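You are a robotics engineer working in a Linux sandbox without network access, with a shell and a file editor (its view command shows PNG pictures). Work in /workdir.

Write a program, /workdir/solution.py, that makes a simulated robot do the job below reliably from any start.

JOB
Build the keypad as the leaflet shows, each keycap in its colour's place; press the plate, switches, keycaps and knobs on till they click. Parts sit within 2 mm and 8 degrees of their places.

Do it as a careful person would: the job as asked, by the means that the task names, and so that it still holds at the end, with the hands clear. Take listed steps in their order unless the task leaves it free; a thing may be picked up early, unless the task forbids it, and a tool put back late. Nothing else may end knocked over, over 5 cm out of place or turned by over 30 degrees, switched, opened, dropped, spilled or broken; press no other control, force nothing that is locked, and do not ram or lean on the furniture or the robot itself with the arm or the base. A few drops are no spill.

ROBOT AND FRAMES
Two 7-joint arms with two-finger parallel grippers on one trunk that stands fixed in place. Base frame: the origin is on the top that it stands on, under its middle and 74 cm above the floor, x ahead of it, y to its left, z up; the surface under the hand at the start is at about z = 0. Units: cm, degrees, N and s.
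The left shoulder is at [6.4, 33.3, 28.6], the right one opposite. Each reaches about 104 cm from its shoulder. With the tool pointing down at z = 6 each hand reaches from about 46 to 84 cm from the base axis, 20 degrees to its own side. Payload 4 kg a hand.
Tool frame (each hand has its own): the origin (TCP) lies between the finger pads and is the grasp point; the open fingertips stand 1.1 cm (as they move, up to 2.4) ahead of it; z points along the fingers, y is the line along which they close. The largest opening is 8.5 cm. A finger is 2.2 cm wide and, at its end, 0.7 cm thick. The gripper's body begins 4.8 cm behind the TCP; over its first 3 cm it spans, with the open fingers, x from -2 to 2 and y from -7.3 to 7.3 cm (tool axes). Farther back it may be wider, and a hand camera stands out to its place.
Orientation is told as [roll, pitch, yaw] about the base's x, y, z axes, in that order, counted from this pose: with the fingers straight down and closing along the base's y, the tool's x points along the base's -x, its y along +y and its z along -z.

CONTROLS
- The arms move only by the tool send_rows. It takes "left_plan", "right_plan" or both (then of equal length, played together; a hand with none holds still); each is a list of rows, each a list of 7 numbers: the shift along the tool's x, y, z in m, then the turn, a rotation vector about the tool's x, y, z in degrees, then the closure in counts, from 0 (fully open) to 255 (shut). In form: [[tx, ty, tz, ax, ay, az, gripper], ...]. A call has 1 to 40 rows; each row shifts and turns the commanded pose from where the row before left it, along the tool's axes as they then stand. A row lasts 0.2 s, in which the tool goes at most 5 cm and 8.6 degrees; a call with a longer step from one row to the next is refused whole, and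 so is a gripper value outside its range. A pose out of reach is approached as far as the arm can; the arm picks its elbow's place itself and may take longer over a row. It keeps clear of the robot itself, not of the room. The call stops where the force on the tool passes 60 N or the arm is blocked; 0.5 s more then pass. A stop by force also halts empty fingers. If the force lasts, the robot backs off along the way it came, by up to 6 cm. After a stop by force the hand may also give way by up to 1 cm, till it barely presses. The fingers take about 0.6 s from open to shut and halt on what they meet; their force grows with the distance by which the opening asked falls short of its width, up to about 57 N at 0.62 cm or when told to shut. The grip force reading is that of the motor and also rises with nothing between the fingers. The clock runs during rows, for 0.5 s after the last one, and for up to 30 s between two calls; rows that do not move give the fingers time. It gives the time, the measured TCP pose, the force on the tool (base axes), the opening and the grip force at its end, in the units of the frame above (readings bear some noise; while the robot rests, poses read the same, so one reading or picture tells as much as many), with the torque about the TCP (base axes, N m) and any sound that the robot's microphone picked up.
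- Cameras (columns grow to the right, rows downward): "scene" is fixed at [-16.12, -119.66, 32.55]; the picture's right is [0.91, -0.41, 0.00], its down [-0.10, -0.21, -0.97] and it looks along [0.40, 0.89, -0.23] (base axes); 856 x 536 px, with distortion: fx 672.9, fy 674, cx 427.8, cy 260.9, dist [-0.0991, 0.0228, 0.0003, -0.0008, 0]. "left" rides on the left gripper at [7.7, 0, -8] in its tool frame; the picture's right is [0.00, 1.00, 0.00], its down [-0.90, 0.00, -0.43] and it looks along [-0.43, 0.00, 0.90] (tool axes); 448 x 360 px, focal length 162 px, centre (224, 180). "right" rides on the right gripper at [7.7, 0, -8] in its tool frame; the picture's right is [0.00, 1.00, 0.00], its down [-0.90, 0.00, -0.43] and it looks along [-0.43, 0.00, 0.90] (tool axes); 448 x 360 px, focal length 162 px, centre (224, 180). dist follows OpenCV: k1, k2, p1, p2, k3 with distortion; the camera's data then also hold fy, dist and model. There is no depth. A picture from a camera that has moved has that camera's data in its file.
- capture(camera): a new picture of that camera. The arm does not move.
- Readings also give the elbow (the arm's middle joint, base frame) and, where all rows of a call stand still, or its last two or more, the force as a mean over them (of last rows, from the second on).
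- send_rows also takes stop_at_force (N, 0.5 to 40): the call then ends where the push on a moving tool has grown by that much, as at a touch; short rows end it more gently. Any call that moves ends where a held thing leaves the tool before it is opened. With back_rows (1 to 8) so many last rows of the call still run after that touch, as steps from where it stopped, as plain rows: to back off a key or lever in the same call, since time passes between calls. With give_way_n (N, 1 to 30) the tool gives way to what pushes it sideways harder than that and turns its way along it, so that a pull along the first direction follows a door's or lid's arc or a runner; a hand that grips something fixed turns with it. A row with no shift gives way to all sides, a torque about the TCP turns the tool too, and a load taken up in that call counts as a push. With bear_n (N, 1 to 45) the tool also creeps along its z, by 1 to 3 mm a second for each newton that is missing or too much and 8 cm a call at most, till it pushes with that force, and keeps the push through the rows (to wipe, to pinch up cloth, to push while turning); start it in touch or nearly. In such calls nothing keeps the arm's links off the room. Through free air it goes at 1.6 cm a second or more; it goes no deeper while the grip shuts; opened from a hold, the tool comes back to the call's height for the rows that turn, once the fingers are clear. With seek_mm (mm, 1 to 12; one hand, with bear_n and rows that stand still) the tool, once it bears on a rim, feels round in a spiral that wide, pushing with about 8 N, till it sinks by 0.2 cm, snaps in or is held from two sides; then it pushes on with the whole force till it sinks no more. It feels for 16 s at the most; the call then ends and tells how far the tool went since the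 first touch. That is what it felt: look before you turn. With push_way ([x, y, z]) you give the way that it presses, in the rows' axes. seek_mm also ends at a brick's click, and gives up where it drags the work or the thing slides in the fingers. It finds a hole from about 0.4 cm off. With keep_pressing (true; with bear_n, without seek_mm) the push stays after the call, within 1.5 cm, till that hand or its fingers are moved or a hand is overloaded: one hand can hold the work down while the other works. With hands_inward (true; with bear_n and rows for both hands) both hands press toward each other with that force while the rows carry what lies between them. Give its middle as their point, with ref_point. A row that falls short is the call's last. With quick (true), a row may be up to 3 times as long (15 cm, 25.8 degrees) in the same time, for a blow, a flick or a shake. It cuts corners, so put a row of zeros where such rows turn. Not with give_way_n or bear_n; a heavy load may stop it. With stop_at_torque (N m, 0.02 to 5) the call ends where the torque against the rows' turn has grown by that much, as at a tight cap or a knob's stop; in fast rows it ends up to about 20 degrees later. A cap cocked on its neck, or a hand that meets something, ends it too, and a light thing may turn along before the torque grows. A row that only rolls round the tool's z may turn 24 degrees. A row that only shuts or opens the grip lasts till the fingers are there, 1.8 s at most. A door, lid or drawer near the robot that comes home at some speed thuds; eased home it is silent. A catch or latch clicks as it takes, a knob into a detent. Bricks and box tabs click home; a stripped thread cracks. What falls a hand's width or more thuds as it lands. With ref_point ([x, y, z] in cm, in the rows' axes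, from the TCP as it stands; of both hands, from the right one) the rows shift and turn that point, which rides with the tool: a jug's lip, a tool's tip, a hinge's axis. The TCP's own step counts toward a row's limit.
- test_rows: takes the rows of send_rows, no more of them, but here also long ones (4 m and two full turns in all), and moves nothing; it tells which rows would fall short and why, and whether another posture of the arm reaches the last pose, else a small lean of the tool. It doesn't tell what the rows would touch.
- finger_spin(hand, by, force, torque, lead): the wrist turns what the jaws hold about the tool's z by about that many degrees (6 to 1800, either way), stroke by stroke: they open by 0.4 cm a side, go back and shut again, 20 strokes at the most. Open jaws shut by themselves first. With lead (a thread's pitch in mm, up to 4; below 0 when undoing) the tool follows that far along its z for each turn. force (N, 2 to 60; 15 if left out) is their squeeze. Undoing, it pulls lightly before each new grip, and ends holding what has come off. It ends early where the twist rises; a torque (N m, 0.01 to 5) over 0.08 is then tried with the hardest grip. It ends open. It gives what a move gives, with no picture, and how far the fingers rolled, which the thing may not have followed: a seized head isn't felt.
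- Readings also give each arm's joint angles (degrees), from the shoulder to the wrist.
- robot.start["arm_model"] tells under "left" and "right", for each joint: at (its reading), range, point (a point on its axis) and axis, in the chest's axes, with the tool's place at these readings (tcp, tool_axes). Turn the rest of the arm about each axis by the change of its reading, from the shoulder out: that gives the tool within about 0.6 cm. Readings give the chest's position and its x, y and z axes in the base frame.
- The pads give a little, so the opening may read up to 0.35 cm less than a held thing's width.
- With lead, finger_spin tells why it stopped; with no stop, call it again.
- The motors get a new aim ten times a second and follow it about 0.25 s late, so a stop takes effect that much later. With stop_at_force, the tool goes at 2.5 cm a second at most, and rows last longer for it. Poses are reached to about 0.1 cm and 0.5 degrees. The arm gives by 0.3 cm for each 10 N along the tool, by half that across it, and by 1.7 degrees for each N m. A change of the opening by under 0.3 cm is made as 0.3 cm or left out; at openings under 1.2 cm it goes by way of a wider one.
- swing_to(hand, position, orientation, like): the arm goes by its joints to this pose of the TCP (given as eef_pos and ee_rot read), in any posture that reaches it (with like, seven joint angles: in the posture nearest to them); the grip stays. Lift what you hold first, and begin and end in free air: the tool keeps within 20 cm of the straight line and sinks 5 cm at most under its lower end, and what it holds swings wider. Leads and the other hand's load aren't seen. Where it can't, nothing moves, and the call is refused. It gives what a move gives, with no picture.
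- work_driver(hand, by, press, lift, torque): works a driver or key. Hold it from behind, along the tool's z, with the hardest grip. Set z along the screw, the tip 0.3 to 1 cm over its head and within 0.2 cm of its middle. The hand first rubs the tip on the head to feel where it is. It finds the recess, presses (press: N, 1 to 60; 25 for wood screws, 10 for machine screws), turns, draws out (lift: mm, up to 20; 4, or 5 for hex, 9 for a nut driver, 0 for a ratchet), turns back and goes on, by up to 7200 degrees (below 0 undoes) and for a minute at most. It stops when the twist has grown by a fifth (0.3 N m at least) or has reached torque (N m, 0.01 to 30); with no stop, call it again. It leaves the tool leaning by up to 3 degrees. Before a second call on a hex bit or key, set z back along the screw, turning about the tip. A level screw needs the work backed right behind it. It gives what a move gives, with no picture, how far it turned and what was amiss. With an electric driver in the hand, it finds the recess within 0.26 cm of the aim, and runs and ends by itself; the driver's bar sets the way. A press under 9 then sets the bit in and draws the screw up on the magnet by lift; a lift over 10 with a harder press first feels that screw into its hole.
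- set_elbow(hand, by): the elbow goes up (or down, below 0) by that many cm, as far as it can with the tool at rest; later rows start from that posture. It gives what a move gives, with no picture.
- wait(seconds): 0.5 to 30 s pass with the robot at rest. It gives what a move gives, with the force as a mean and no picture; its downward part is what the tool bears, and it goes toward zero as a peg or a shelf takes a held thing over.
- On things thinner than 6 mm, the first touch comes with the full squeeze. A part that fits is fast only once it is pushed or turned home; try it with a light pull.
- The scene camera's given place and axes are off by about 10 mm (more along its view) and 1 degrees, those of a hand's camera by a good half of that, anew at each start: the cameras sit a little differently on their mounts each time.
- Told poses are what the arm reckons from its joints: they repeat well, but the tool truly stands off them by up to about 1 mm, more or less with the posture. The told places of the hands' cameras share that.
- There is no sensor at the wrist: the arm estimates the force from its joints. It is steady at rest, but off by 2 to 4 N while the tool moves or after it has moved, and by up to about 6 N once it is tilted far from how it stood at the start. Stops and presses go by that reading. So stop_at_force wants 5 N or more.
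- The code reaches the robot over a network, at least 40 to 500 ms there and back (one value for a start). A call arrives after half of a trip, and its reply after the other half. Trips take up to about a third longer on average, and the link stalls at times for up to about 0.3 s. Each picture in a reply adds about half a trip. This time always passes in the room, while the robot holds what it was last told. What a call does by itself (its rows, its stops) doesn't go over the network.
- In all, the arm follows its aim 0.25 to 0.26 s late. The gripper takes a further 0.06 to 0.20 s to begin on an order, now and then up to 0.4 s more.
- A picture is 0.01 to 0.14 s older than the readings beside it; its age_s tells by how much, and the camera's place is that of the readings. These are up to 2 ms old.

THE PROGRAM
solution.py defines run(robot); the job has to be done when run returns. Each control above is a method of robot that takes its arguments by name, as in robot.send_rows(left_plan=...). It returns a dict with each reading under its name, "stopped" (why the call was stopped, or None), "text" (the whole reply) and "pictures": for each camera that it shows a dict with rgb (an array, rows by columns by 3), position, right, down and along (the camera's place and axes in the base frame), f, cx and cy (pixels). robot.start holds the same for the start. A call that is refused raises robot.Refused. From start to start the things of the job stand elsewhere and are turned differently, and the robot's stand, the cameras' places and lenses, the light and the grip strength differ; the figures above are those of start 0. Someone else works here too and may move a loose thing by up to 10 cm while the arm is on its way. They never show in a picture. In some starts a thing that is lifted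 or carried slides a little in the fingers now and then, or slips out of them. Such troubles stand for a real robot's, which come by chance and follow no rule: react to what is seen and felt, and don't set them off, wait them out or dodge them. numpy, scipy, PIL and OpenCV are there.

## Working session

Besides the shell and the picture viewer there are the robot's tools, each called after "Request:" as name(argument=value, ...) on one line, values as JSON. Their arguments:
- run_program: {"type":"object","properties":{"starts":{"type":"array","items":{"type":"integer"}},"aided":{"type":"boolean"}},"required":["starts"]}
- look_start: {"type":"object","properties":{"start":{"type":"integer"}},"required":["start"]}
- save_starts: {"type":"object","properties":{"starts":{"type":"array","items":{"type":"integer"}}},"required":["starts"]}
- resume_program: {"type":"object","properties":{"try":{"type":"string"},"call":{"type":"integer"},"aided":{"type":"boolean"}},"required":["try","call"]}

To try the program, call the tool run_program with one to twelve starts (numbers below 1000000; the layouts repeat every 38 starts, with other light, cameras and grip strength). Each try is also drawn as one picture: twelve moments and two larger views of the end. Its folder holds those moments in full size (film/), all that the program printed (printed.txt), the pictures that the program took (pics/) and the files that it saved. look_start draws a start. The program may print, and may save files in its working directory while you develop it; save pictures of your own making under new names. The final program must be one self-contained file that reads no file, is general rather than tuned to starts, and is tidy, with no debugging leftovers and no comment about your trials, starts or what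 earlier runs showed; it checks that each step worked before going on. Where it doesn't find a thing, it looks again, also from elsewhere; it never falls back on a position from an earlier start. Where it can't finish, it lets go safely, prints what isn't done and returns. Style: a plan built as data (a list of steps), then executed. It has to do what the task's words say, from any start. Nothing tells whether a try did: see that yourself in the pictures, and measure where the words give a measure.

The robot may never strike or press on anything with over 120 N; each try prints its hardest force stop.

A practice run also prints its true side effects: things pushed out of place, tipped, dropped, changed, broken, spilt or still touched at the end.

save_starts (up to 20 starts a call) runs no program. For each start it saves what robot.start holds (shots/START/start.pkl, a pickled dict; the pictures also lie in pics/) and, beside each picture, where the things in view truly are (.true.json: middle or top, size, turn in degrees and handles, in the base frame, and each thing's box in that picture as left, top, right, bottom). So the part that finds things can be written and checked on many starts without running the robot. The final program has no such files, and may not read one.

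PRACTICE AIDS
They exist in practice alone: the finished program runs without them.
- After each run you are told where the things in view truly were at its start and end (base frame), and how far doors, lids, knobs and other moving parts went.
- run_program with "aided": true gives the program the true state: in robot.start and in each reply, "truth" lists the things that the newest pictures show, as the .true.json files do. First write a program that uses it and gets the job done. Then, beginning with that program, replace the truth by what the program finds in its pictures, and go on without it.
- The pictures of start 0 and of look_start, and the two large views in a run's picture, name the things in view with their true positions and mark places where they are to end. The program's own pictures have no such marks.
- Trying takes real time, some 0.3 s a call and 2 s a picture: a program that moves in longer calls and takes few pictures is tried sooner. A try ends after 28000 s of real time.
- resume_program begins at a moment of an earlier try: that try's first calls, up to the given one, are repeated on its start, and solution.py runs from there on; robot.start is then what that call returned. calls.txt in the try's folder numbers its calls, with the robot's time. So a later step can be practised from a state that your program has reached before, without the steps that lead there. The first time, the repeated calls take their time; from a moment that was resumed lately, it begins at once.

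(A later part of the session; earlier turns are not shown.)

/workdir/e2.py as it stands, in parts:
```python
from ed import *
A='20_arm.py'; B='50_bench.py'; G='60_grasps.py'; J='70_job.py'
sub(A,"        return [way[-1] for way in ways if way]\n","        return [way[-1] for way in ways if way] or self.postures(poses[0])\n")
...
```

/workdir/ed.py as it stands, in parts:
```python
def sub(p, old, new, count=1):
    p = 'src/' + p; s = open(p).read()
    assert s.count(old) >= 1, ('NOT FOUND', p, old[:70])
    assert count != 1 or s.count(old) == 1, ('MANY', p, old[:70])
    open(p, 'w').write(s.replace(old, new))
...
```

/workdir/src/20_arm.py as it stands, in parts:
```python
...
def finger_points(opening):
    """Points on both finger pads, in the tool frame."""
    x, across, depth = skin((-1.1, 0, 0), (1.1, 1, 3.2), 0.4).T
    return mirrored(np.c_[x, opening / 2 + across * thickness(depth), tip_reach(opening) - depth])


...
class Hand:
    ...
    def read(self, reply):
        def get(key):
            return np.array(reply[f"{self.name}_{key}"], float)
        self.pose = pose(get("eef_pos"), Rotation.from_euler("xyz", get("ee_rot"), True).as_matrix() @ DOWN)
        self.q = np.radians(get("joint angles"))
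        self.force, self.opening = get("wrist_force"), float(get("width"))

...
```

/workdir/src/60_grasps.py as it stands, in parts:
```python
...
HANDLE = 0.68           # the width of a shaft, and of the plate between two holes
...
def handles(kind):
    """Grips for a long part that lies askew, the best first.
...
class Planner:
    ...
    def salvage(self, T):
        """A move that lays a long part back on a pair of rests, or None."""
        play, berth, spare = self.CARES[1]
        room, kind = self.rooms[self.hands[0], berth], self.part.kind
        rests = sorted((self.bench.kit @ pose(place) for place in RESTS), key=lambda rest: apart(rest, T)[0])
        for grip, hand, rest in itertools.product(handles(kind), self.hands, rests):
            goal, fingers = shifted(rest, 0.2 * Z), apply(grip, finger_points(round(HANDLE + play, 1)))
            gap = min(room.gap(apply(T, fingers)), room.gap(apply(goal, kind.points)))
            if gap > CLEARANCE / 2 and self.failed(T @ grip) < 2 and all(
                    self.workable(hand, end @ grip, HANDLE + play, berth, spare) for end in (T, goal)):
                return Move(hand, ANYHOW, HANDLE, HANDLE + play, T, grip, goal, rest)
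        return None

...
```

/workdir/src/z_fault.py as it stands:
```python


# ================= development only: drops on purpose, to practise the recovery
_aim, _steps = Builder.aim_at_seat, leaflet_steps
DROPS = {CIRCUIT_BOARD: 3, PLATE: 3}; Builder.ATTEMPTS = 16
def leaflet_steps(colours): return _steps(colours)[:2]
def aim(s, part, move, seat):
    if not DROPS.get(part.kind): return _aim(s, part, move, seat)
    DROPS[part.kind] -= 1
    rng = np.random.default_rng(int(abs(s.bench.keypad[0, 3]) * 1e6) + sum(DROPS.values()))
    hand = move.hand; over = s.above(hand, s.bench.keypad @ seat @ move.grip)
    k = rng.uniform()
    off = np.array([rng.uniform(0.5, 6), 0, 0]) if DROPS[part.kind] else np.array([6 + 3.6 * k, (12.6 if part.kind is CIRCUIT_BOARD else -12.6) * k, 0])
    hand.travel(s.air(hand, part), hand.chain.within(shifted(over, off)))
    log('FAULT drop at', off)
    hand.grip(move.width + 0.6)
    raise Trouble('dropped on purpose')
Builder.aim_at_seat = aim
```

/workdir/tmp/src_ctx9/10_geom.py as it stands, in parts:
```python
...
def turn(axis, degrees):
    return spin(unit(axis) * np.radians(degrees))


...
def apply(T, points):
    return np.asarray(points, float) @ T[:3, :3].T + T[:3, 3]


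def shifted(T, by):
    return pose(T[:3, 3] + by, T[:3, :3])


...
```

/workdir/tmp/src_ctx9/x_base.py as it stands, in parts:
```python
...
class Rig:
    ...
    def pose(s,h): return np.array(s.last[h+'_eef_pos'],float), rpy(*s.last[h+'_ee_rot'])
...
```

```bash
cd /workdir; cat src/10_geom.py src/20_arm.py
```

```text
# ---------------------------------------------------------------- geometry

X, Y, Z = np.eye(3)
DOWN = np.diag([-1.0, 1.0, -1.0])       # the tool's axes with the fingers straight down


def unit(v):
    v = np.asarray(v, float)
    return v / np.linalg.norm(v, axis=-1, keepdims=True)


def spin(vector):
    """The rotation matrix of a rotation vector in radians."""
    return cv2.Rodrigues(np.asarray(vector, float).reshape(3, 1))[0]


def turn(axis, degrees):
    return spin(unit(axis) * np.radians(degrees))


def rotvec(R):
    return Rotation.from_matrix(R).as_rotvec()


def degrees_of(cosine):
    return np.degrees(np.arccos(np.clip(cosine, -1, 1)))


def angle(a, b):
    return degrees_of(unit(a) @ unit(b))


def pose(position=(0, 0, 0), R=np.eye(3)):
    T = np.eye(4)
    T[:3, :3], T[:3, 3] = R, position
    return T


def inverse(T):
    return pose(-T[:3, :3].T @ T[:3, 3], T[:3, :3].T)


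def apply(T, points):
    return np.asarray(points, float) @ T[:3, :3].T + T[:3, 3]


def shifted(T, by):
    return pose(T[:3, 3] + by, T[:3, :3])


def nudged(T, step):
    """T shifted by step[:3] and turned about its origin by step[3:] (radians), in the outer frame."""
    return pose(T[:3, 3] + step[:3], spin(step[3:]) @ T[:3, :3])


def difference(A, B):
    """The step that nudges B into A."""
    return np.r_[A[:3, 3] - B[:3, 3], rotvec(A[:3, :3] @ B[:3, :3].T)]


def apart(A, B):
    """Distance and angle between two poses."""
    step = difference(A, B)
    return np.linalg.norm(step[:3]), np.degrees(np.linalg.norm(step[3:]))


def heading(v):
    return np.degrees(np.arctan2(v[1], v[0]))


def corners(low, high):
    return np.array(list(itertools.product(*zip(low, high))), float)


class Box:
    """An obstacle between two corners that are given in a frame; a radius rounds its upright edges."""

    def __init__(self, frame, low, high, radius=0.0):
        self.pose, self.half = frame @ pose(np.add(low, high) / 2), np.abs(np.subtract(high, low)) / 2
        self.radius, self.corners = radius, apply(frame, corners(low, high))

    def distance(self, points):
        d = np.abs((points - self.pose[:3, 3]) @ self.pose[:3, :3]) - self.half
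        a, b, up = d[:, 0] + self.radius, d[:, 1] + self.radius, d[:, 2]
        side = np.hypot(np.maximum(a, 0), np.maximum(b, 0)) + np.minimum(np.maximum(a, b), 0) - self.radius
        return np.hypot(np.maximum(side, 0), np.maximum(up, 0)) + np.minimum(np.maximum(side, up), 0)

    def entry(self, eye, rays):
        """How far along each ray from eye the box begins; infinite where the ray misses it."""
        eye, rays = (eye - self.pose[:3, 3]) @ self.pose[:3, :3], rays @ self.pose[:3, :3] + 1e-9
        ends = np.stack([(-self.half - eye) / rays, (self.half - eye) / rays])
        enter, leave = ends.min(0).max(-1), ends.max(0).min(-1)
        return np.where((enter < leave) & (leave > 0), enter, np.inf)


def rod(a, b, radius):
    along = unit(b - a)
    side = unit(np.cross(along, X if abs(along[0]) < 0.9 else Y))
    frame = pose(a, np.c_[side, np.cross(along, side), along])
    return Box(frame, (-radius, -radius, -radius / 2), (radius, radius, np.linalg.norm(b - a) + radius / 2), radius)


def skin(low, high, spacing):
    """Points on the faces of a box."""
    ticks = [np.linspace(a, b, int(np.ceil((b - a) / spacing)) + 1) for a, b in zip(low, high)]
    points = np.stack(np.meshgrid(*ticks), -1).reshape(-1, 3)
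    return points[(np.isclose(points, low) | np.isclose(points, high)).any(1)]


class Room:
    """A set of obstacles."""

    def __init__(self, things):
        self.things = list(things)
        self.low = np.array([thing.corners.min(0) for thing in self.things]).reshape(-1, 3)
        self.high = np.array([thing.corners.max(0) for thing in self.things]).reshape(-1, 3)

    def distance(self, points, far=2.0):
        """How far each point lies from the nearest obstacle, up to far."""
        flat = points.reshape(-1, 3)
        gaps = np.full(len(flat), far)
        if len(flat):
            near = (flat.min(0) - self.high < far).all(1) & (self.low - flat.max(0) < far).all(1)
            for i in np.flatnonzero(near):
                gaps = np.minimum(gaps, self.things[i].distance(flat))
        return gaps.reshape(points.shape[:-1])

    def gap(self, points, far=2.0):
        return self.distance(points, far).min(initial=far)

    def hides(self, eye, points, slack):
        """Which points lie more than slack behind an obstacle, as seen from eye."""
        hidden = np.zeros(len(points), bool)
        if len(points):
            ends = np.vstack([points, eye])
            rays, lengths = unit(points - eye), np.linalg.norm(points - eye, axis=1)
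            for i in np.flatnonzero((ends.min(0) < self.high).all(1) & (self.low < ends.max(0)).all(1)):
                hidden |= self.things[i].entry(eye, rays) < lengths - slack
        return hidden


# ---------------------------------------------------------------- the arms

def tip_reach(opening):
    """How far the fingertips stand ahead of the TCP: the fingers swing on 5.7 cm links."""
    return 2.45 - 5.715 + np.sqrt(5.715 ** 2 - (opening / 2 - 0.485) ** 2)


def mirrored(points):
    return np.vstack([points, points * (1, -1, 1)])


def thickness(depth):
    """How thick a finger is, so far back from its tip."""
    return 0.75 + 0.35 * depth


@functools.lru_cache(None)
def finger_points(opening):
    """Points on both finger pads, in the tool frame."""
    x, across, depth = skin((-1.1, 0, 0), (1.1, 1, 3.2), 0.4).T
    return mirrored(np.c_[x, opening / 2 + across * thickness(depth), tip_reach(opening) - depth])


@functools.lru_cache(None)
def palm_points(opening):
    """Points on the gripper behind the pads, its fittings and the hand's camera, in the tool frame."""
    tip, inner = tip_reach(opening), opening / 2
    pivot, joint = np.array([0, 3.06, -8.3]), np.array([0, inner + 2.52, tip - 5.1])
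    knuckle = pivot + 3.18 * turn(X, -56.2) @ unit(joint - pivot)
    bars = [np.linspace(a, b, 7)[:, None] + skin((-1.4, -0.45, -0.45), (1.4, 0.45, 0.45), 1.4)
            for a, b in ((pivot, knuckle), (knuckle, joint), (joint, np.array([0, inner + 1.4, tip - 3.6])))]
    links = np.vstack([*np.vstack(bars), skin((-2.0, inner, -8.0), (2.0, inner + 1.4, tip - 3.8), 1.0)])
    return np.vstack([mirrored(links), skin((-3.8, -4.2, -14.2), (3.8, 4.2, -8.0), 2.1),
                      skin((-5.5, -2.0, -11.0), (-3.8, 2.0, -8.0), 1.4),
                      skin((3.8, -5.0, -17.0), (7.6, 5.0, -14.2), 1.7),
                      skin((6.6, -1.4, -10.6), (9.8, 1.4, -7.3), 1.1)])


def facing(yaw, lean=0.0, side=0.0):
    """The tool's axes with its camera toward the heading yaw, and the wrist leaning away from the camera."""
    return turn(Z, yaw + 180) @ turn(Y, lean) @ turn(X, side) @ DOWN


NOTHING = np.empty((0, 3))
EYE = np.array([7.7, 0.0, -8.0])        # the hand's camera in the tool frame
SIGHTS = np.array([turn(Y, -ahead) @ turn(X, aside) @ Z for ahead, aside in (    # clear of the open fingers
    (48, 0), (28, 0), (10, 0), (-8, 0), (-6, 32), (-6, -32), (16, 30), (16, -30))])
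STANCES = np.array([facing(yaw, lean, side) for yaw in range(0, 360, 15)
                    for lean in (-25, -12, 0, 12, 25) for side in (-15, 0, 15)])


class Chain:
    """The kinematics of one arm; joint angles are in radians."""

    MARGIN = np.radians([8, 8, 8, 2.0, 20, 8, 10])
    SPAN = (25.3, 72.6)         # how near to and how far from the shoulder the wrist works

    def __init__(self, model, chest):
        self.at = np.radians(model["at"])
        self.low, self.high = np.radians(model["range"]).T
        self.limits = self.low + self.MARGIN, self.high - self.MARGIN
        self.points = np.array(model["point"]) + chest
        self.axes = unit(model["axis"])
        self.tool = pose(np.array(model["tcp"]) + chest,
                         Rotation.from_matrix(np.array(model["tool_axes"]).T).as_matrix())
        self.shoulder = np.r_[self.points[0, :2], self.points[1, 2]]
        self.upper = np.linalg.norm(self.points[3] - self.points[1])
        self.fore = np.linalg.norm(self.points[5] - self.points[3])
        self.hand = np.linalg.norm(self.tool[:3, 3] - self.points[5])
        _, _, axes = self.forward(np.zeros(7))
        self.sense = np.sign(axes.sum(1))       # each joint's way round, with the arm upright

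    def forward(self, q):
        """The tool's pose, and a point and the direction of each joint's axis."""
        R, t = np.eye(3), np.zeros(3)
        points, axes = np.empty((7, 3)), np.empty((7, 3))
        for i, (point, axis) in enumerate(zip(self.points, self.axes)):
            points[i], axes[i] = R @ point + t, R @ axis
            R = R @ spin(axis * (q[i] - self.at[i]))
            t = points[i] - R @ point
        return pose(t, R) @ self.tool, points, axes

    def step(self, q, T, free=np.ones(7)):
        """The smallest change of the free joints toward a pose, and the error before it."""
        now, points, axes = self.forward(q)
        J = np.vstack([np.cross(axes, now[:3, 3] - points).T / 100, axes.T]) * free
        error = difference(T, now) * (0.01, 0.01, 0.01, 1, 1, 1)
        return q + J.T @ np.linalg.solve(J @ J.T + 1e-6 * np.eye(6), error), np.linalg.norm(error)

    def comfortable(self, q):
        """Clear of the joints' ends, and of a straight elbow or wrist."""
        inside = np.all(q > self.limits[0]) and np.all(q < self.limits[1])
        return inside and q[3] > np.radians(16) and q[5] > np.radians(11)

    def solve(self, T):
        """A comfortable posture for a pose, or None. Where the hand's roll runs out, the elbow swings aside."""
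        q = self.posture(T, 0)
        if q is not None and abs(q[6]) > self.limits[1][6]:
            others = [self.posture(T, swivel) for swivel in (16, -16)]
            q = min(others, key=lambda q: np.inf if q is None else abs(q[6]))
        return q if q is not None and self.comfortable(q) else None

    def posture(self, T, swivel):
        """The elbow-up posture for a pose, with the upper arm rolled by swivel, or None."""
        reach = T[:3, 3] - self.hand * T[:3, 2] - self.shoulder
        span = np.linalg.norm(reach)
        bend = (span ** 2 - self.upper ** 2 - self.fore ** 2) / (2 * self.upper * self.fore)
        if not np.cos(self.high[3]) < bend < 0.98:
            return None
        bend, roll = np.arccos(bend), np.radians(swivel)
        out, side = self.fore * np.sin(bend) * np.array([np.cos(roll), np.sin(roll)])
        level = np.linalg.norm(reach[:2])
        if abs(side) >= level:
            return None
        pan = np.arctan2(reach[1], reach[0]) - np.arcsin(side / level)
        lift = (np.arctan2(np.sqrt(level ** 2 - side ** 2), reach[2])
                - np.arctan2(out, self.upper + self.fore * np.cos(bend)))
        W = (spin(Z * pan) @ spin(Y * lift) @ spin(Z * roll) @ spin(Y * bend)).T @ T[:3, :3] @ turn(Z, 180)
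        q = self.sense * [pan, lift, roll, bend, np.arctan2(W[1, 2], W[0, 2]),
                          np.arccos(np.clip(W[2, 2], -1, 1)), np.arctan2(W[2, 1], -W[2, 0])]
        for _ in range(8):
            q, error = self.step(q, T, np.array([1, 1, 0, 1, 1, 1, 1]))
            if error < 2e-4:
                return q
        return None

    def span(self, T):
        return np.linalg.norm(T[:3, 3] - self.hand * T[:3, 2] - self.shoulder)

    def within(self, T):
        """T, drawn in or out where it would take the wrist out of its reach."""
        reach = T[:3, 3] - self.hand * T[:3, 2] - self.shoulder
        level = np.sqrt(max(np.clip(np.linalg.norm(reach), *self.SPAN) ** 2 - reach[2] ** 2, 1.0))
        return shifted(T, unit(reach * (1, 1, 0)) * (level - np.linalg.norm(reach[:2])))

    def raised(self, T, height):
        return T if T[2, 3] >= height else self.within(shifted(T, Z * (height - T[2, 3])))

    def follow(self, q, poses, bend=7):
        """The postures in which the arm runs through poses, or None where it can't with the wrist bent so much."""
        postures, side = [], np.sign(q[5])
        for T in poses:
            for _ in range(3):
                q, error = self.step(q, T)
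            if error > 1e-3 or np.any((q < self.low + 0.01) | (q > self.high - 0.01)) or side * q[5] < np.radians(bend):
                return None
            postures.append(q)
        return postures

    def approach(self, *poses):
        """A posture in the first of poses, from which the arm can go on straight through the others if any can."""
        q = self.solve(poses[-1])
        back = [T for A, B in zip(poses[::-1], poses[-2::-1]) for T in between(A, B, 1.0)]
        way = None if q is None else self.follow(q, back)
        return way[-1] if way else self.solve(poses[0])

    def sweep(self, start, end):
        """The postures on the way by the joints from one to another, and the tool's poses in them."""
        postures = np.linspace(start, end, int(np.abs(end - start).max() / np.radians(2.5)) + 2)
        return postures, [self.forward(q)[0] for q in postures]

    def links(self, q):
        """The shoulder, elbow, wrist and flange."""
        _, points, _ = self.forward(q)
        return self.shoulder, points[3], points[5], points[6]


def between(A, B, step, degrees=7.5):
    """Poses on the straight way from A (left out) to B."""
    distance, turned = apart(A, B)
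    count = max(1, int(np.ceil(max(distance / step, turned / degrees))))
    return [nudged(A, difference(B, A) * (i + 1) / count) for i in range(count)]


class Hand:
    """One arm with its gripper and camera."""

    LINK = 5.0          # the radius of the arm's links
    BERTH = 0.8         # how much wider the robot takes its own body to be
    WIDE = 8.5          # the largest opening

    def __init__(self, robot, name, park, sounds):
        self.robot, self.name, self.park, self.sounds = robot, name, park, sounds
        self.chain = Chain(robot.start["arm_model"][name], np.array(robot.start["chest position"]))
        self.read(robot.start)
        self.aim = self.pose            # the commanded pose
        self.counts = 0
        self.load = NOTHING             # points on what it holds, in the tool frame
        self.mount = np.eye(4)          # the camera's true pose in the frame of its told one
        self.calibrated = False
        self.woods = []                 # the tone of the wood in each picture of its camera
        self.chance = np.random.default_rng(0)

    def read(self, reply):
        def get(key):
            return np.array(reply[f"{self.name}_{key}"], float)
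        self.pose = pose(get("eef_pos"), Rotation.from_euler("xyz", get("ee_rot"), True).as_matrix() @ DOWN)
        self.q = np.radians(get("joint angles"))
        self.force, self.opening = get("wrist_force"), float(get("width"))

    def call(self, control, **arguments):
        try:
            reply = control(**arguments)
        except self.robot.Refused as refusal:
            raise Refusal(str(refusal)) from refusal
        self.sounds += re.findall("snap|click|pop", " ".join(re.findall("^heard.*", reply["text"], re.MULTILINE)))
        return reply

    def picture(self):
        return self.call(self.robot.capture, camera=self.name)["pictures"][self.name]

    def body(self, parked=False):
        """The arm as obstacles for the other one."""
        T, q = (self.park, self.chain.solve(self.park)) if parked else (self.pose, self.q)
        joints = self.chain.links(q)
        return [Box(T, (-6.5, -8.3, -17), (11, 8.3, 3.5))] + [
            rod(a, b, self.LINK + self.BERTH) for a, b in zip(joints, joints[1:])]

    def gaps(self, T, q, room, opening=None):
        """How far the room is from the finger pads with their load, from the rest of the hand, and from the arm."""
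        opening = round(self.opening if opening is None else opening, 1)
        shoulder, elbow, wrist, flange = self.chain.links(q)
        arm = np.vstack([np.linspace(shoulder, elbow, 9)[4:], np.linspace(elbow, wrist, 10),
                         np.linspace(wrist, flange, 7)])
        return np.array([room.gap(apply(T, np.vstack([finger_points(opening), self.load]))),
                         room.gap(apply(T, palm_points(opening))), room.gap(arm, self.LINK + 2) - self.LINK])

    def miss(self, T):
        """How far the fingertips or the load stand from where T would have them."""
        points = np.vstack([Z * tip_reach(self.opening), self.load])
        return np.linalg.norm(apply(self.pose, points) - apply(T, points), axis=1).max()

    def move(self, control, aim, **arguments):
        """Makes a call that takes the commanded pose to aim; tells why it stopped, if it did."""
        reply = self.call(control, **arguments)
        self.read(reply)
        stopped = reply["stopped"] or (f"the {self.name} arm falls short" if "out of reach" in reply["text"] else None)
        self.aim = self.pose if stopped else aim
        if stopped and "left the tool" in stopped:
            raise Trouble("it slips out of the fingers")
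        return stopped

    def send(self, poses, **options):
        """Runs one row for each pose; tells why it stopped, if it did."""
        for first in range(0, len(poses), 40):
            some = poses[first:first + 40]
            steps = [inverse(A) @ B for A, B in zip([self.aim] + some, some)]
            rows = [[*np.r_[T[:3, 3] / 100, np.degrees(rotvec(T[:3, :3]))].tolist(), self.counts] for T in steps]
            stopped = self.move(self.robot.send_rows, some[-1], **{f"{self.name}_plan": rows}, **options)
            if stopped:
                return stopped
        return None

    def land(self, stopped):
        """Ends a move through free air. The arm lands a little at random, so its aim is learnt by halves."""
        if stopped:
            raise (Bump if "force" in stopped else Trouble)(stopped)
        distance, turned = apart(self.pose, self.aim)
        share = 1.0 if distance > 0.2 or turned > 0.8 else 0.5
        self.aim = nudged(self.aim, share * difference(self.pose, self.aim))

    def run(self, poses):
        self.land(self.send(poses + poses[-1:]))

    def swing(self, q):
        """Goes to a posture by the joints; in halves where that is too much for one call."""
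        _, way = self.chain.sweep(self.q, q)
        places = np.array([T[:3, 3] for T in way])
        bow = np.linalg.norm(places - np.linspace(places[0], places[-1], len(way)), axis=1).max()
        if bow < 15 and places[:, 2].min() > places[(0, -1), 2].min() - 3.5:
            orientation = Rotation.from_matrix(way[-1][:3, :3] @ DOWN).as_euler("xyz", True)
            with contextlib.suppress(Refusal):
                self.land(self.move(self.robot.swing_to, way[-1], hand=self.name, position=places[-1].tolist(),
                                    orientation=orientation.tolist(), like=np.degrees(q).tolist()))
                return
        if np.abs(q - self.q).max() < np.radians(40):
            self.line(way[-1], 3.0)
            return
        half = (self.q + q) / 2
        self.swing(half)
        if np.abs(self.q - half).max() > np.radians(30):
            raise Trouble(f"the {self.name} arm takes another posture")
        self.swing(q)

    def line(self, T, step=2.0):
        self.run(between(self.aim, T, step))

    def reach(self, T, tolerance, step=1.0):
        """Goes straight to T, and lands again until it stands within the tolerance."""
        self.line(T, step)
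        for _ in range(4):
            if self.miss(T) < tolerance:
                break
            self.run([shifted(T, 0.3 * Z), T])
        if self.miss(T) > tolerance + 0.2:
            raise Trouble(f"the {self.name} hand falls short of its aim")

    def feel(self, T, force, step):
        """Goes straight toward T until it touches something. Tells whether it did."""
        return self.send(between(self.aim, T, step) + [T], stop_at_force=force) is not None

    def bear(self, force, **options):
        """Pushes straight down with a force."""
        return self.send([self.aim] * 6, bear_n=force, push_way=(-self.aim[2, :3]).tolist(), **options)

    def ease(self):
        """Ends a push by stages, so as not to pull: it has taken the commanded pose deeper than the tool."""
        for _ in range(5):
            if self.force[2] < 5:
                break
            self.bear(float(min(max(self.force[2] / 3, 2), 20)))
        self.aim = self.pose

    def grip(self, opening):
        counts = int(np.clip(round(255 * (1 - opening / self.WIDE)), 0, 255))
        if counts != self.counts:
            self.counts = counts
            self.send([self.aim])

    @property
    def holds(self):
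        """Whether something keeps the fingers wider than they are asked to be."""
        return self.opening > self.WIDE * (1 - self.counts / 255) + 0.07

    def pinch(self, width, least):
        """Shuts the fingers gently on a thing of that width at the most. Tells whether they hold it."""
        for opening in np.arange(width - 0.25, min(least, width) - 0.3, -0.3):
            self.grip(opening)
            if self.holds:
                return self.opening < width + 0.5
        return False

    def clear(self, postures, way, room, need):
        return all(np.all(self.gaps(way[i], postures[i], room) >= need) for i in self.chance.permutation(len(way)))

    def detour(self, starts, ends, room, need):
        """Postures that lead by the joints from one of starts to one of ends, or None. It grows two trees."""
        def free(a, b):
            return self.clear(*self.chain.sweep(a, b), room, need)

        def nearest(tree, q):
            return min(tree, key=lambda branch: np.linalg.norm(branch[-1] - q))

        trees = [[q] for q in starts], [[q] for q in ends]
        for k, scatter in enumerate(np.radians(np.linspace(5, 50, 500))):
            aim = starts[0] + (ends[0] - starts[0]) * self.chance.uniform() + self.chance.normal(0, scatter, 7)
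            aim = np.clip(aim * (1, 1, 0.2, 1, 1, 1, 1), *self.chain.limits)
            branch = nearest(trees[k % 2], aim)
            via = branch[-1] + (aim - branch[-1]) * min(1, self.chance.uniform(0.3, 3) / np.abs(aim - branch[-1]).max())
            if free(branch[-1], via):
                trees[k % 2].append(branch + [via])
                out, back = (nearest(tree, via) for tree in trees)
                if free(out[-1], back[-1]):
                    stations = out + back[::-1]
                    for i in range(len(stations) - 2, 0, -1):
                        if free(stations[i - 1], stations[i + 1]):
                            del stations[i]
                    return stations
        return None

    def route(self, room, goal, q_goal, margin=0.5):
        """A way to goal that is clear of the room, or None.

        It goes straight to a pose, on by the joints through some postures, and then straight to goal.
        """
        spare = self.gaps(goal, q_goal, room)
        if spare.min() < -0.3:
            return None
        need = np.minimum(margin, np.minimum(self.gaps(self.aim, self.q, room), spare) - 0.1)
        if np.abs(q_goal - self.q).max() < np.radians(50):
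            way = between(self.aim, goal, 1.0, 4.0)
            postures = self.chain.follow(self.q, way)
            if postures and np.abs(postures[-1] - q_goal).max() < 0.25 and self.clear(postures, way, room, need):
                return self.aim, [self.q]
        ups, downs = [], []         # the poses over both ends, their postures, and the gaps to keep from there on
        for height in (7.5, 9.0, 12.0, 16.0, 21.0, 27.0):
            for ends, T, q in ((ups, self.aim, self.q), (downs, goal, q_goal)):
                way = between(T, self.chain.raised(T, height), 1.5)
                postures = self.chain.follow(q, way, min(18, np.degrees(abs(q[5])) - 3))    # lest the wrist flips
                if postures and self.clear(postures, way, room, need):
                    gaps = np.minimum(margin + 0.8, self.gaps(way[-1], postures[-1], room))
                    ends.append((way[-1], postures[-1], gaps - 0.1))
            if ups and downs:
                (top, up, gaps), (_, down, other_gaps) = ups[-1], downs[-1]
                if self.clear(*self.chain.sweep(up, down), room, np.minimum(gaps, other_gaps)):
                    return top, [up, down]
        both = ups, downs = ups or [(self.aim, self.q, need)], downs or [(goal, q_goal, need)]
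        need = np.minimum(*(max((gaps for *_, gaps in ends), key=sum) for ends in both)) - 0.1
        stations = self.detour(*([q for _, q, gaps in ends if np.all(gaps > need)] for ends in both), room, need)
        return stations and (next(top for top, up, _ in ups if up is stations[0]), stations)

    def travel(self, room, goal, *onward):
        """Goes to goal, into a posture from which it can go on straight through the onward poses."""
        q_goal = self.chain.approach(goal, *onward)
        route = None if q_goal is None else self.route(room, goal, q_goal)
        if route is None:
            raise Refusal(f"the {self.name} hand finds no free way")
        top, stations = route
        if self.miss(top) > 0.3:
            self.line(top, 3.0)
            if np.abs(self.q - stations[0]).max() > 0.3:
                self.travel(room, goal, *onward)
                return
        for q in stations[1:]:
            self.swing(q)
        if self.miss(goal) > 0.3 or apart(self.pose, goal)[1] > 1:
            self.line(goal, 3.0)

    def viewpoints(self, target, distance, cost, room, blinds):
        """Rated poses clear of the room from which the camera sees target past the blinds, the best first.

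        cost(ways, stances) rates the unit vectors from target to the camera, and the tool's axes.
        """
        stances = np.repeat(STANCES, len(SIGHTS), 0)
        ways = -np.einsum("nij,nj->ni", stances, np.tile(SIGHTS, (len(STANCES), 1)))
        turned = degrees_of((np.einsum("nij,ij->n", stances, self.aim[:3, :3]) - 1) / 2)
        ranges = np.array([1.0, 1.12, 1.25, 1.45, 1.7])[:, None]
        rating = cost(ways, stances) + 0.2 * turned + 0.35 * degrees_of(-stances[:, 2, 2]) + 40 * ranges
        eyes = target + distance * ranges[..., None] * ways
        spans = np.linalg.norm(eyes - stances @ (EYE + self.chain.hand * Z) - self.chain.shoulder, axis=-1)
        rating[(spans < self.chain.SPAN[0]) | (spans > self.chain.SPAN[1])] = np.inf
        order = np.argsort(rating, None)[:np.isfinite(rating).sum()]
        for first in range(0, min(len(order), 6000), 300):
            k, i = np.unravel_index(order[first:first + 300], rating.shape)
            places = eyes[k, i] - stances[i] @ EYE
            axis = places[:, None] - np.array([-1, 6, 12, 22, 31])[:, None] * stances[i, None, :, 2]
            free = (room.distance(axis, 6) > (1.5, 3.5, 4.5, 5.5, 5.5)).all(1)
            sight = target + np.linspace(0.15, 1, 12)[:, None] * (eyes[k, i] - target)[:, None]
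            for n in np.flatnonzero(free & (blinds.distance(sight) > 0.6).all(1)):
                T = pose(places[n], stances[i[n]])
                q = self.chain.solve(T)
                bent = q is not None and q[5] > np.radians(20)
                if bent and min(self.gaps(T, q, room, opening).min() for opening in (self.WIDE, 2.0)) > 0.6:
                    yield rating[k[n], i[n]], T
```

```bash
cd /workdir; cat > tmp/e.py <<'EOF'
from ed import *
sub('60_grasps.py','''        for grip, hand, rest in itertools.product(handles(kind), self.hands, rests):
            goal, fingers = shifted(rest, 0.2 * Z), apply(grip, finger_points(round(HANDLE + play, 1)))
''','''        for tilt, grip, hand, rest in itertools.product((0, -10, -18), handles(kind), self.hands, rests):
            goal = rest @ pose(Z * (0.2 + 0.03 * abs(tilt)), turn(Y, tilt))
            fingers = apply(grip, finger_points(round(HANDLE + play, 1)))
''')
EOF
./py -c "exec(open('tmp/e.py').read())"; ./mk.sh; time ./py t71.py q 2>&1 | tail -60 | cut -c1-150
```

```text
0 circu 1 2.1 tilt 30 right o1.3 y8 [-30, 10, 0] goal z 2.40 y -30 1.3s
0 circu 1 2.7 tilt 24 right o1.3 y8 [0, 0, 0] goal z 2.40 y -30 0.6s
0 circu 1 3.3 tilt 20 right o1.3 y8 [0, 0, 0] goal z 2.40 y -30 0.5s
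0 circu 1 4.0 tilt 17 right o1.3 y8 [0, 0, 0] goal z 2.40 y -30 0.5s
0 circu -1 2.1 tilt 30 right o1.3 y-9 [60, 20, 0] goal z 2.40 y -30 0.7s
0 circu -1 2.7 tilt 24 right o1.3 y-9 [60, 20, 0] goal z 2.40 y -30 0.6s
0 circu -1 3.3 tilt 20 right o1.3 y-9 [60, 20, 0] goal z 2.40 y -30 0.7s
0 circu -1 4.0 tilt 17 right o1.3 y-9 [60, 20, 0] goal z 2.40 y -30 0.8s
0 plate 1 2.1 tilt 31 right o1.3 y0 [0, 20, 0] goal z 2.40 y -56 1.2s
0 plate 1 2.7 tilt 25 right o1.3 y0 [0, 15, 0] goal z 2.40 y -56 0.7s
0 plate 1 3.3 tilt 21 right o1.3 y0 [0, 15, 0] goal z 2.40 y -56 0.7s
0 plate 1 4.0 tilt 17 right o1.3 y-2 [0, 15, 0] goal z 2.40 y -56 0.8s
0 plate -1 2.1 tilt 31 None 1.2s
0 plate -1 2.7 tilt 25 None 2.2s
0 plate -1 3.3 tilt 21 None 2.4s
0 plate -1 4.0 tilt 17 right o1.3 y-4 [180, 35, 0] goal z 2.94 y -56 2.5s
10 circu 1 2.1 tilt 30 right o1.3 y8 [-30, 10, 0] goal z 2.40 y -30 0.8s
10 circu 1 2.7 tilt 24 right o1.3 y8 [0, 0, 0] goal z 2.40 y -30 0.6s
10 circu 1 3.3 tilt 20 right o1.3 y8 [0, 0, 0] goal z 2.40 y -30 0.6s
10 circu 1 4.0 tilt 17 right o1.3 y8 [0, 0, 0] goal z 2.40 y -30 0.6s
10 circu -1 2.1 tilt 30 right o1.3 y-9 [60, 20, 0] goal z 2.40 y -30 0.7s
10 circu -1 2.7 tilt 24 right o1.3 y-9 [60, 20, 0] goal z 2.40 y -30 0.7s
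10 circu -1 3.3 tilt 20 right o1.3 y-9 [60, 20, 0] goal z 2.40 y -30 0.7s
10 circu -1 4.0 tilt 17 right o1.3 y-9 [60, 20, 0] goal z 2.40 y -30 0.7s
10 plate 1 2.1 tilt 31 right o1.3 y0 [0, 20, 0] goal z 2.40 y -56 0.7s
10 plate 1 2.7 tilt 25 right o1.3 y0 [0, 15, 0] goal z 2.40 y -56 0.8s
10 plate 1 3.3 tilt 21 right o1.3 y0 [0, 15, 0] goal z 2.40 y -56 0.7s
10 plate 1 4.0 tilt 17 right o1.3 y-2 [0, 15, 0] goal z 2.40 y -56 0.9s
10 plate -1 2.1 tilt 31 None 1.3s
10 plate -1 2.7 tilt 25 None 1.8s
10 plate -1 3.3 tilt 21 None 2.1s
10 plate -1 4.0 tilt 17 right o1.3 y-4 [180, 35, 0] goal z 2.94 y -56 1.8s
33 circu 1 2.1 tilt 30 left o1.3 y8 [0, 10, 0] goal z 2.40 y -25 0.6s
33 circu 1 2.7 tilt 24 right o1.3 y8 [0, 0, 0] goal z 2.40 y -25 0.5s
33 circu 1 3.3 tilt 20 right o1.3 y8 [0, 0, 0] goal z 2.40 y -25 0.5s
33 circu 1 4.0 tilt 17 right o1.3 y8 [0, 0, 0] goal z 2.40 y -25 0.5s
33 circu -1 2.1 tilt 30 right o1.3 y-9 [120, 30, 0] goal z 2.40 y -25 0.7s
33 circu -1 2.7 tilt 24 right o1.3 y-9 [120, 30, 0] goal z 2.40 y -25 0.7s
33 circu -1 3.3 tilt 20 right o1.3 y-9 [120, 30, 0] goal z 2.40 y -25 0.7s
33 circu -1 4.0 tilt 17 right o1.3 y-9 [120, 30, 0] goal z 2.40 y -25 0.7s
33 plate 1 2.1 tilt 31 right o1.3 y-2 [0, 15, 0] goal z 2.40 y -51 0.9s
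33 plate 1 2.7 tilt 25 left o1.3 y2 [0, 30, 0] goal z 2.40 y -25 0.6s
33 plate 1 3.3 tilt 21 left o1.3 y2 [0, 30, 0] goal z 2.40 y -25 0.7s
33 plate 1 4.0 tilt 17 left o1.3 y2 [0, 30, 0] goal z 2.40 y -25 0.6s
33 plate -1 2.1 tilt 31 None 1.2s
33 plate -1 2.7 tilt 25 left o1.3 y2 [0, -25, 0] goal z 2.94 y -25 1.3s
33 plate -1 3.3 tilt 21 left o1.3 y2 [0, -25, 0] goal z 2.94 y -25 1.4s
33 plate -1 4.0 tilt 17 left o1.3 y2 [0, -25, 0] goal z 2.94 y -25 1.5s
fallen
0 [ 27.   -42.92   1.89] right y-0 [180, 25] goal y -30 0.8s
10 [ 27.36 -43.86   1.7 ] right y-4 [180, 15] goal y -56 1.0s
1 [ 34.36 -50.5    1.59] right y-4 [180, -45] goal y -56 0.4s
0 [ 27.   -42.92   1.  ] right y-0 [180, 15] goal y -30 0.1s
0 [ 28.5  -46.7    1.85] right y0 [0, 20] goal y -56 0.0s
0 [ 28.5  -46.7    1.85] right y-0 [180, 25] goal y -56 1.0s
depth 0.49 chord 0.57 -0.57; depth 0.44 chord 0.57 -0.57; depth 0.37 chord -0.57 0.57; depth 0.49 chord -0.57 0.57; depth 0.29 chord 0.57 -0.57; depth
real	0m50.462s
user	0m51.277s
sys	0m0.392s
```

```bash
cd /workdir; sed -i 's/DROPS = {CIRCUIT_BOARD: 3, PLATE: 3}/DROPS = {PLATE: 3}/' src/z_fault.py; ./mk.sh d; cat src/z_fault.py >> solution.py; cat src/z_debug.py
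```

```text
# ================= development log only
import pickle, time, traceback
np.set_printoptions(precision=2, suppress=True, linewidth=220)
class D:
    f = None; calls = 0; t = 0; truth = []; depth = 0; shots = []; tag = ''; last = None; reply = None
NAMES = {'switch': 'key switch', 'keycap': 'square keycap', 'knob': 'encoder knob', 'plate': 'switch plate', 'circuit board': 'keypad circuit board', 'case': 'keypad case'}
def log(*a):
    print('%4d %6.1f' % (D.calls, D.t), ' ' * D.depth, *a, file=D.f, flush=True)
def tf(T):
    return '%s y%.0f l%.0f s%.0f' % (T[:3, 3], heading(T[:3, 0]), np.degrees(np.arcsin(np.clip(T[2, 0], -1, 1))), np.degrees(np.arcsin(np.clip(T[2, 1], -1, 1))))
def pf(kind, T):
    s = '%s t%.0f y%.0f' % (T[:3, 3], angle(T[:3, 2], Z), heading(T[:3, 0]))
    if kind is None: return s
    c = apply(T, Z * (kind.points[:, 2].max() + kind.points[:, 2].min()) / 2)
    C = [t for t in D.truth if t['name'] == NAMES[kind.name]]
    if C:
        t = min(C, key=lambda t: np.linalg.norm(c - t['centre']))
        s += ' TRUE err %s t%s y%s' % (c - t['centre'], t.get('tilt'), t.get('yaw'))
    return s
class Spy:
    def __init__(s, r): s.r = r; s.start = r.start; s.Refused = r.Refused
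    def __getattr__(s, n):
        def call(**k):
            try: r = getattr(s.r, n)(**k)
            except s.Refused as e: log('! REFUSED', n, str(e)[:200]); raise
            if D.calls > 1600: raise SystemExit('debug cap')
            D.calls += 1; D.t = r.get('t', D.t); D.reply = r
            if n == 'capture':
                D.truth = r.get('truth') or []; D.last = {k: v for k, v in r['pictures'][k['camera']].items() if k != 'rgb'}
            h = [l for l in r['text'].splitlines() if l.startswith('heard') or 'first touch' in l or 'short' in l]
            if h or r.get('stopped'): log('!', n, (r.get('stopped') or '')[:110], *[l[:160] for l in h if not l.startswith('stopped')])
            return r
        return call
def wrap(cls, name, before=None, after=None):
    old = getattr(cls, name)
    def new(self, *a, **k):
        if before: log(name, before(self, *a, **k))
        D.depth += 1; c = time.process_time()
        try: r = old(self, *a, **k)
        except Trouble as e:
            if not getattr(e, 'logged', 0): log('TROUBLE in', name, e, D.fit if name == 'measure' else ''); e.logged = 1
            raise
        finally: D.depth -= 1
        if after:
            s = after(self, r, *a, **k)
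            if s is not None: log(name, '=', s, '(%.0fs)' % (time.process_time() - c) if time.process_time() - c > 4 else '')
        return r
    setattr(cls, name, new)
def shot_after(s, r, hand):
    D.shots.append(dict(call=D.calls, cam=hand.name, pic=D.last, truth=D.truth, pose=hand.pose, opening=hand.opening, mount=hand.mount, calibrated=hand.calibrated, tag=D.tag)); s.call = D.calls
wrap(Shot, '__init__', None, shot_after)
def mv(m):
    if m is None: return 'none'
    return '%s%s open %.1f %s -> %s %s' % (m.hand.name, '*' * (m.hold is ANYHOW), m.opening, tf(m.start @ m.grip), tf(m.goal @ m.grip), 'SEAT' if m.rest is None else 'release %.0f rest %.0f' % (angle(m.goal[:3, 2], Z), angle(m.rest[:3, 2], Z)))
def setag(t): D.tag = t; return t
wrap(Builder, 'fit', lambda s, st: '=========== ' + str(st), lambda s, r, st: r)
wrap(Scout, 'get_to_know', None, lambda s, r: '%s keypad %s mounts %s' % (r, tf(s.bench.keypad), [h.mount[:3, 3] for h in s.hands]))
wrap(Bench, 'take_stock', None, lambda s, r, sh: ' '.join('%s%s%s' % (p.colour or (p.kind.name[:2] if p.kind else ''), '' if p.kind else '?', np.r_[p.place[:2].round(), round(p.tilt)].astype(int)) for p in s.loose))
wrap(Bench, 'map_out', None, lambda s, r, sh: None if r is None else r[:3, 3])
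wrap(Scout, 'look', None, lambda s, r, *a, **k: 'NO VIEW of %s' % a[0] if r is None else None)
wrap(Scout, 'inspect', lambda s, p: setag('inspect %s %s' % (p.kind and p.kind.name, p.place)), lambda s, r, p: '%s %s %s' % (r, s.hands[0].name, pf(p.kind, p.pose)))
wrap(Scout, 'search_round', lambda s, p: setag('search %s' % p)); wrap(Scout, 'search_all', lambda s, p: setag('search all'))
wrap(Builder, 'take', lambda s, p, m: setag('take') and mv(m), lambda s, r, p, m: 'opening %.2f' % m.hand.opening)
def boxes(room): return [(b.pose, b.half, b.radius) for b in room.things]
def rec(s, p, g, d, sh, *a):
    D.shots[-1].setdefault('measures', []).append(dict(kind=p.kind.name, colour=p.colour, guess=g, doubt=d, blinds=boxes(s.bench.blinds(p)), keypad=s.bench.keypad, fitted=[(f.kind.name, f.pose) for f in s.bench.fitted])); D.best = -9
_measure = Builder.measure
def measure(s, *a):
    rec(s, *a); return _measure(s, *a)
Builder.measure = measure
wrap(Builder, 'measure', None, lambda s, r, p, g, *a: '%s | moved %s | %s' % (pf(p.kind, r), (difference(r, g) * (1, 1, 1, 57, 57, 57)).round(2), D.fit))
wrap(Scout, 'find_keypad', lambda s: ''); wrap(Scout, 'sight_keypad', None, lambda s, r, *a: '%s y%.2f %s' % (r[:3, 3], heading(r[:3, 0]), D.fit))
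wrap(Builder, 'aim_at_seat', lambda s, *a: setag('beside')); wrap(Builder, 'lay_down', lambda s, p, m, g: g[:3, 3]); wrap(Builder, 'insert'); wrap(Builder, 'mount')
wrap(Builder, 'dislodge', lambda s, p: '', lambda s, r, p: '%s %s' % (r, p.part.place)); wrap(Builder, 'recover', lambda s: ''); wrap(Builder, 'press_with_fingertips', lambda s, *a: ''); wrap(Builder, 'advance')
wrap(Builder, 'let_go', lambda s, h: setag('let go'))
def hs(h): return 'F %s w %.2f' % (h.force.round(1), h.opening)
wrap(Hand, 'feel', None, lambda h, r, T, *a: '%s off %s %s' % (r, difference(h.pose, T)[:3], hs(h)))
wrap(Hand, 'reach', None, lambda h, r, T, *a: 'off %s' % (difference(h.pose, T) * (1, 1, 1, 57, 57, 57)) if h.miss(T) > a[0] else None)
wrap(Hand, 'bear', None, lambda h, r, f, **k: '%s %s tip %s %s' % (f, k, apply(h.pose, Z * tip_reach(h.opening)), hs(h)))
wrap(Hand, 'detour', None, lambda h, r, *a: r and len(r))
wrap(Hand, 'swing', None, lambda h, r, q: 'POSTURE OFF %s' % np.degrees(h.q - q).round() if np.abs(h.q - q).max() > .2 else None)
wrap(Hand, 'travel', None, lambda h, r, room, T, *a: 'OFF %s' % difference(h.pose, T)[:3] if h.miss(T) > 0.5 else None)
def route_after(h, r, room, T, *a):
    if r is None: return 'NONE to %s from %s %s' % (tf(T), tf(h.pose), np.degrees(h.q).round())
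    if h.q[5] < 0: return 'FLIPPED %s' % np.degrees(h.q).round()
    if len(h.load) and r[1][1:]:
        qs = r[1]
        return 'carry top %.0f max %.0f' % (r[0][2, 3], max(A[2, 3] for a, b in zip(qs, qs[1:]) for A in h.chain.sweep(a, b)[1]))
wrap(Hand, 'route', None, route_after)
_refine, _rims, _run, _print = refine, sight_rims, run, print
D.fit = ''; D.best = -9
def refine(*a, **k):
    r = _refine(*a, **k)
    if r.score > D.best: D.fit, D.best = 'gains %s' % r.gains.mean(0).round(1), r.score
    return r
def sight_rims(*a, **k):
    r = _rims(*a, **k); D.fit = 'match %.2f' % r.match; return r
def run(robot):
    D.f = open('log.txt', 'w'); t0 = time.time()
    try: _run(Spy(robot))
    except (Exception, SystemExit): traceback.print_exc(file=D.f); print(traceback.format_exc()[-600:])
    finally:
        pickle.dump(D.shots, open('shots.pkl', 'wb')); D.f.flush()
        print('calls', D.calls, 'shots', len(D.shots), 'sim', round(D.t), 'cpu', round(time.process_time()), 'real', round(time.time() - t0))
```

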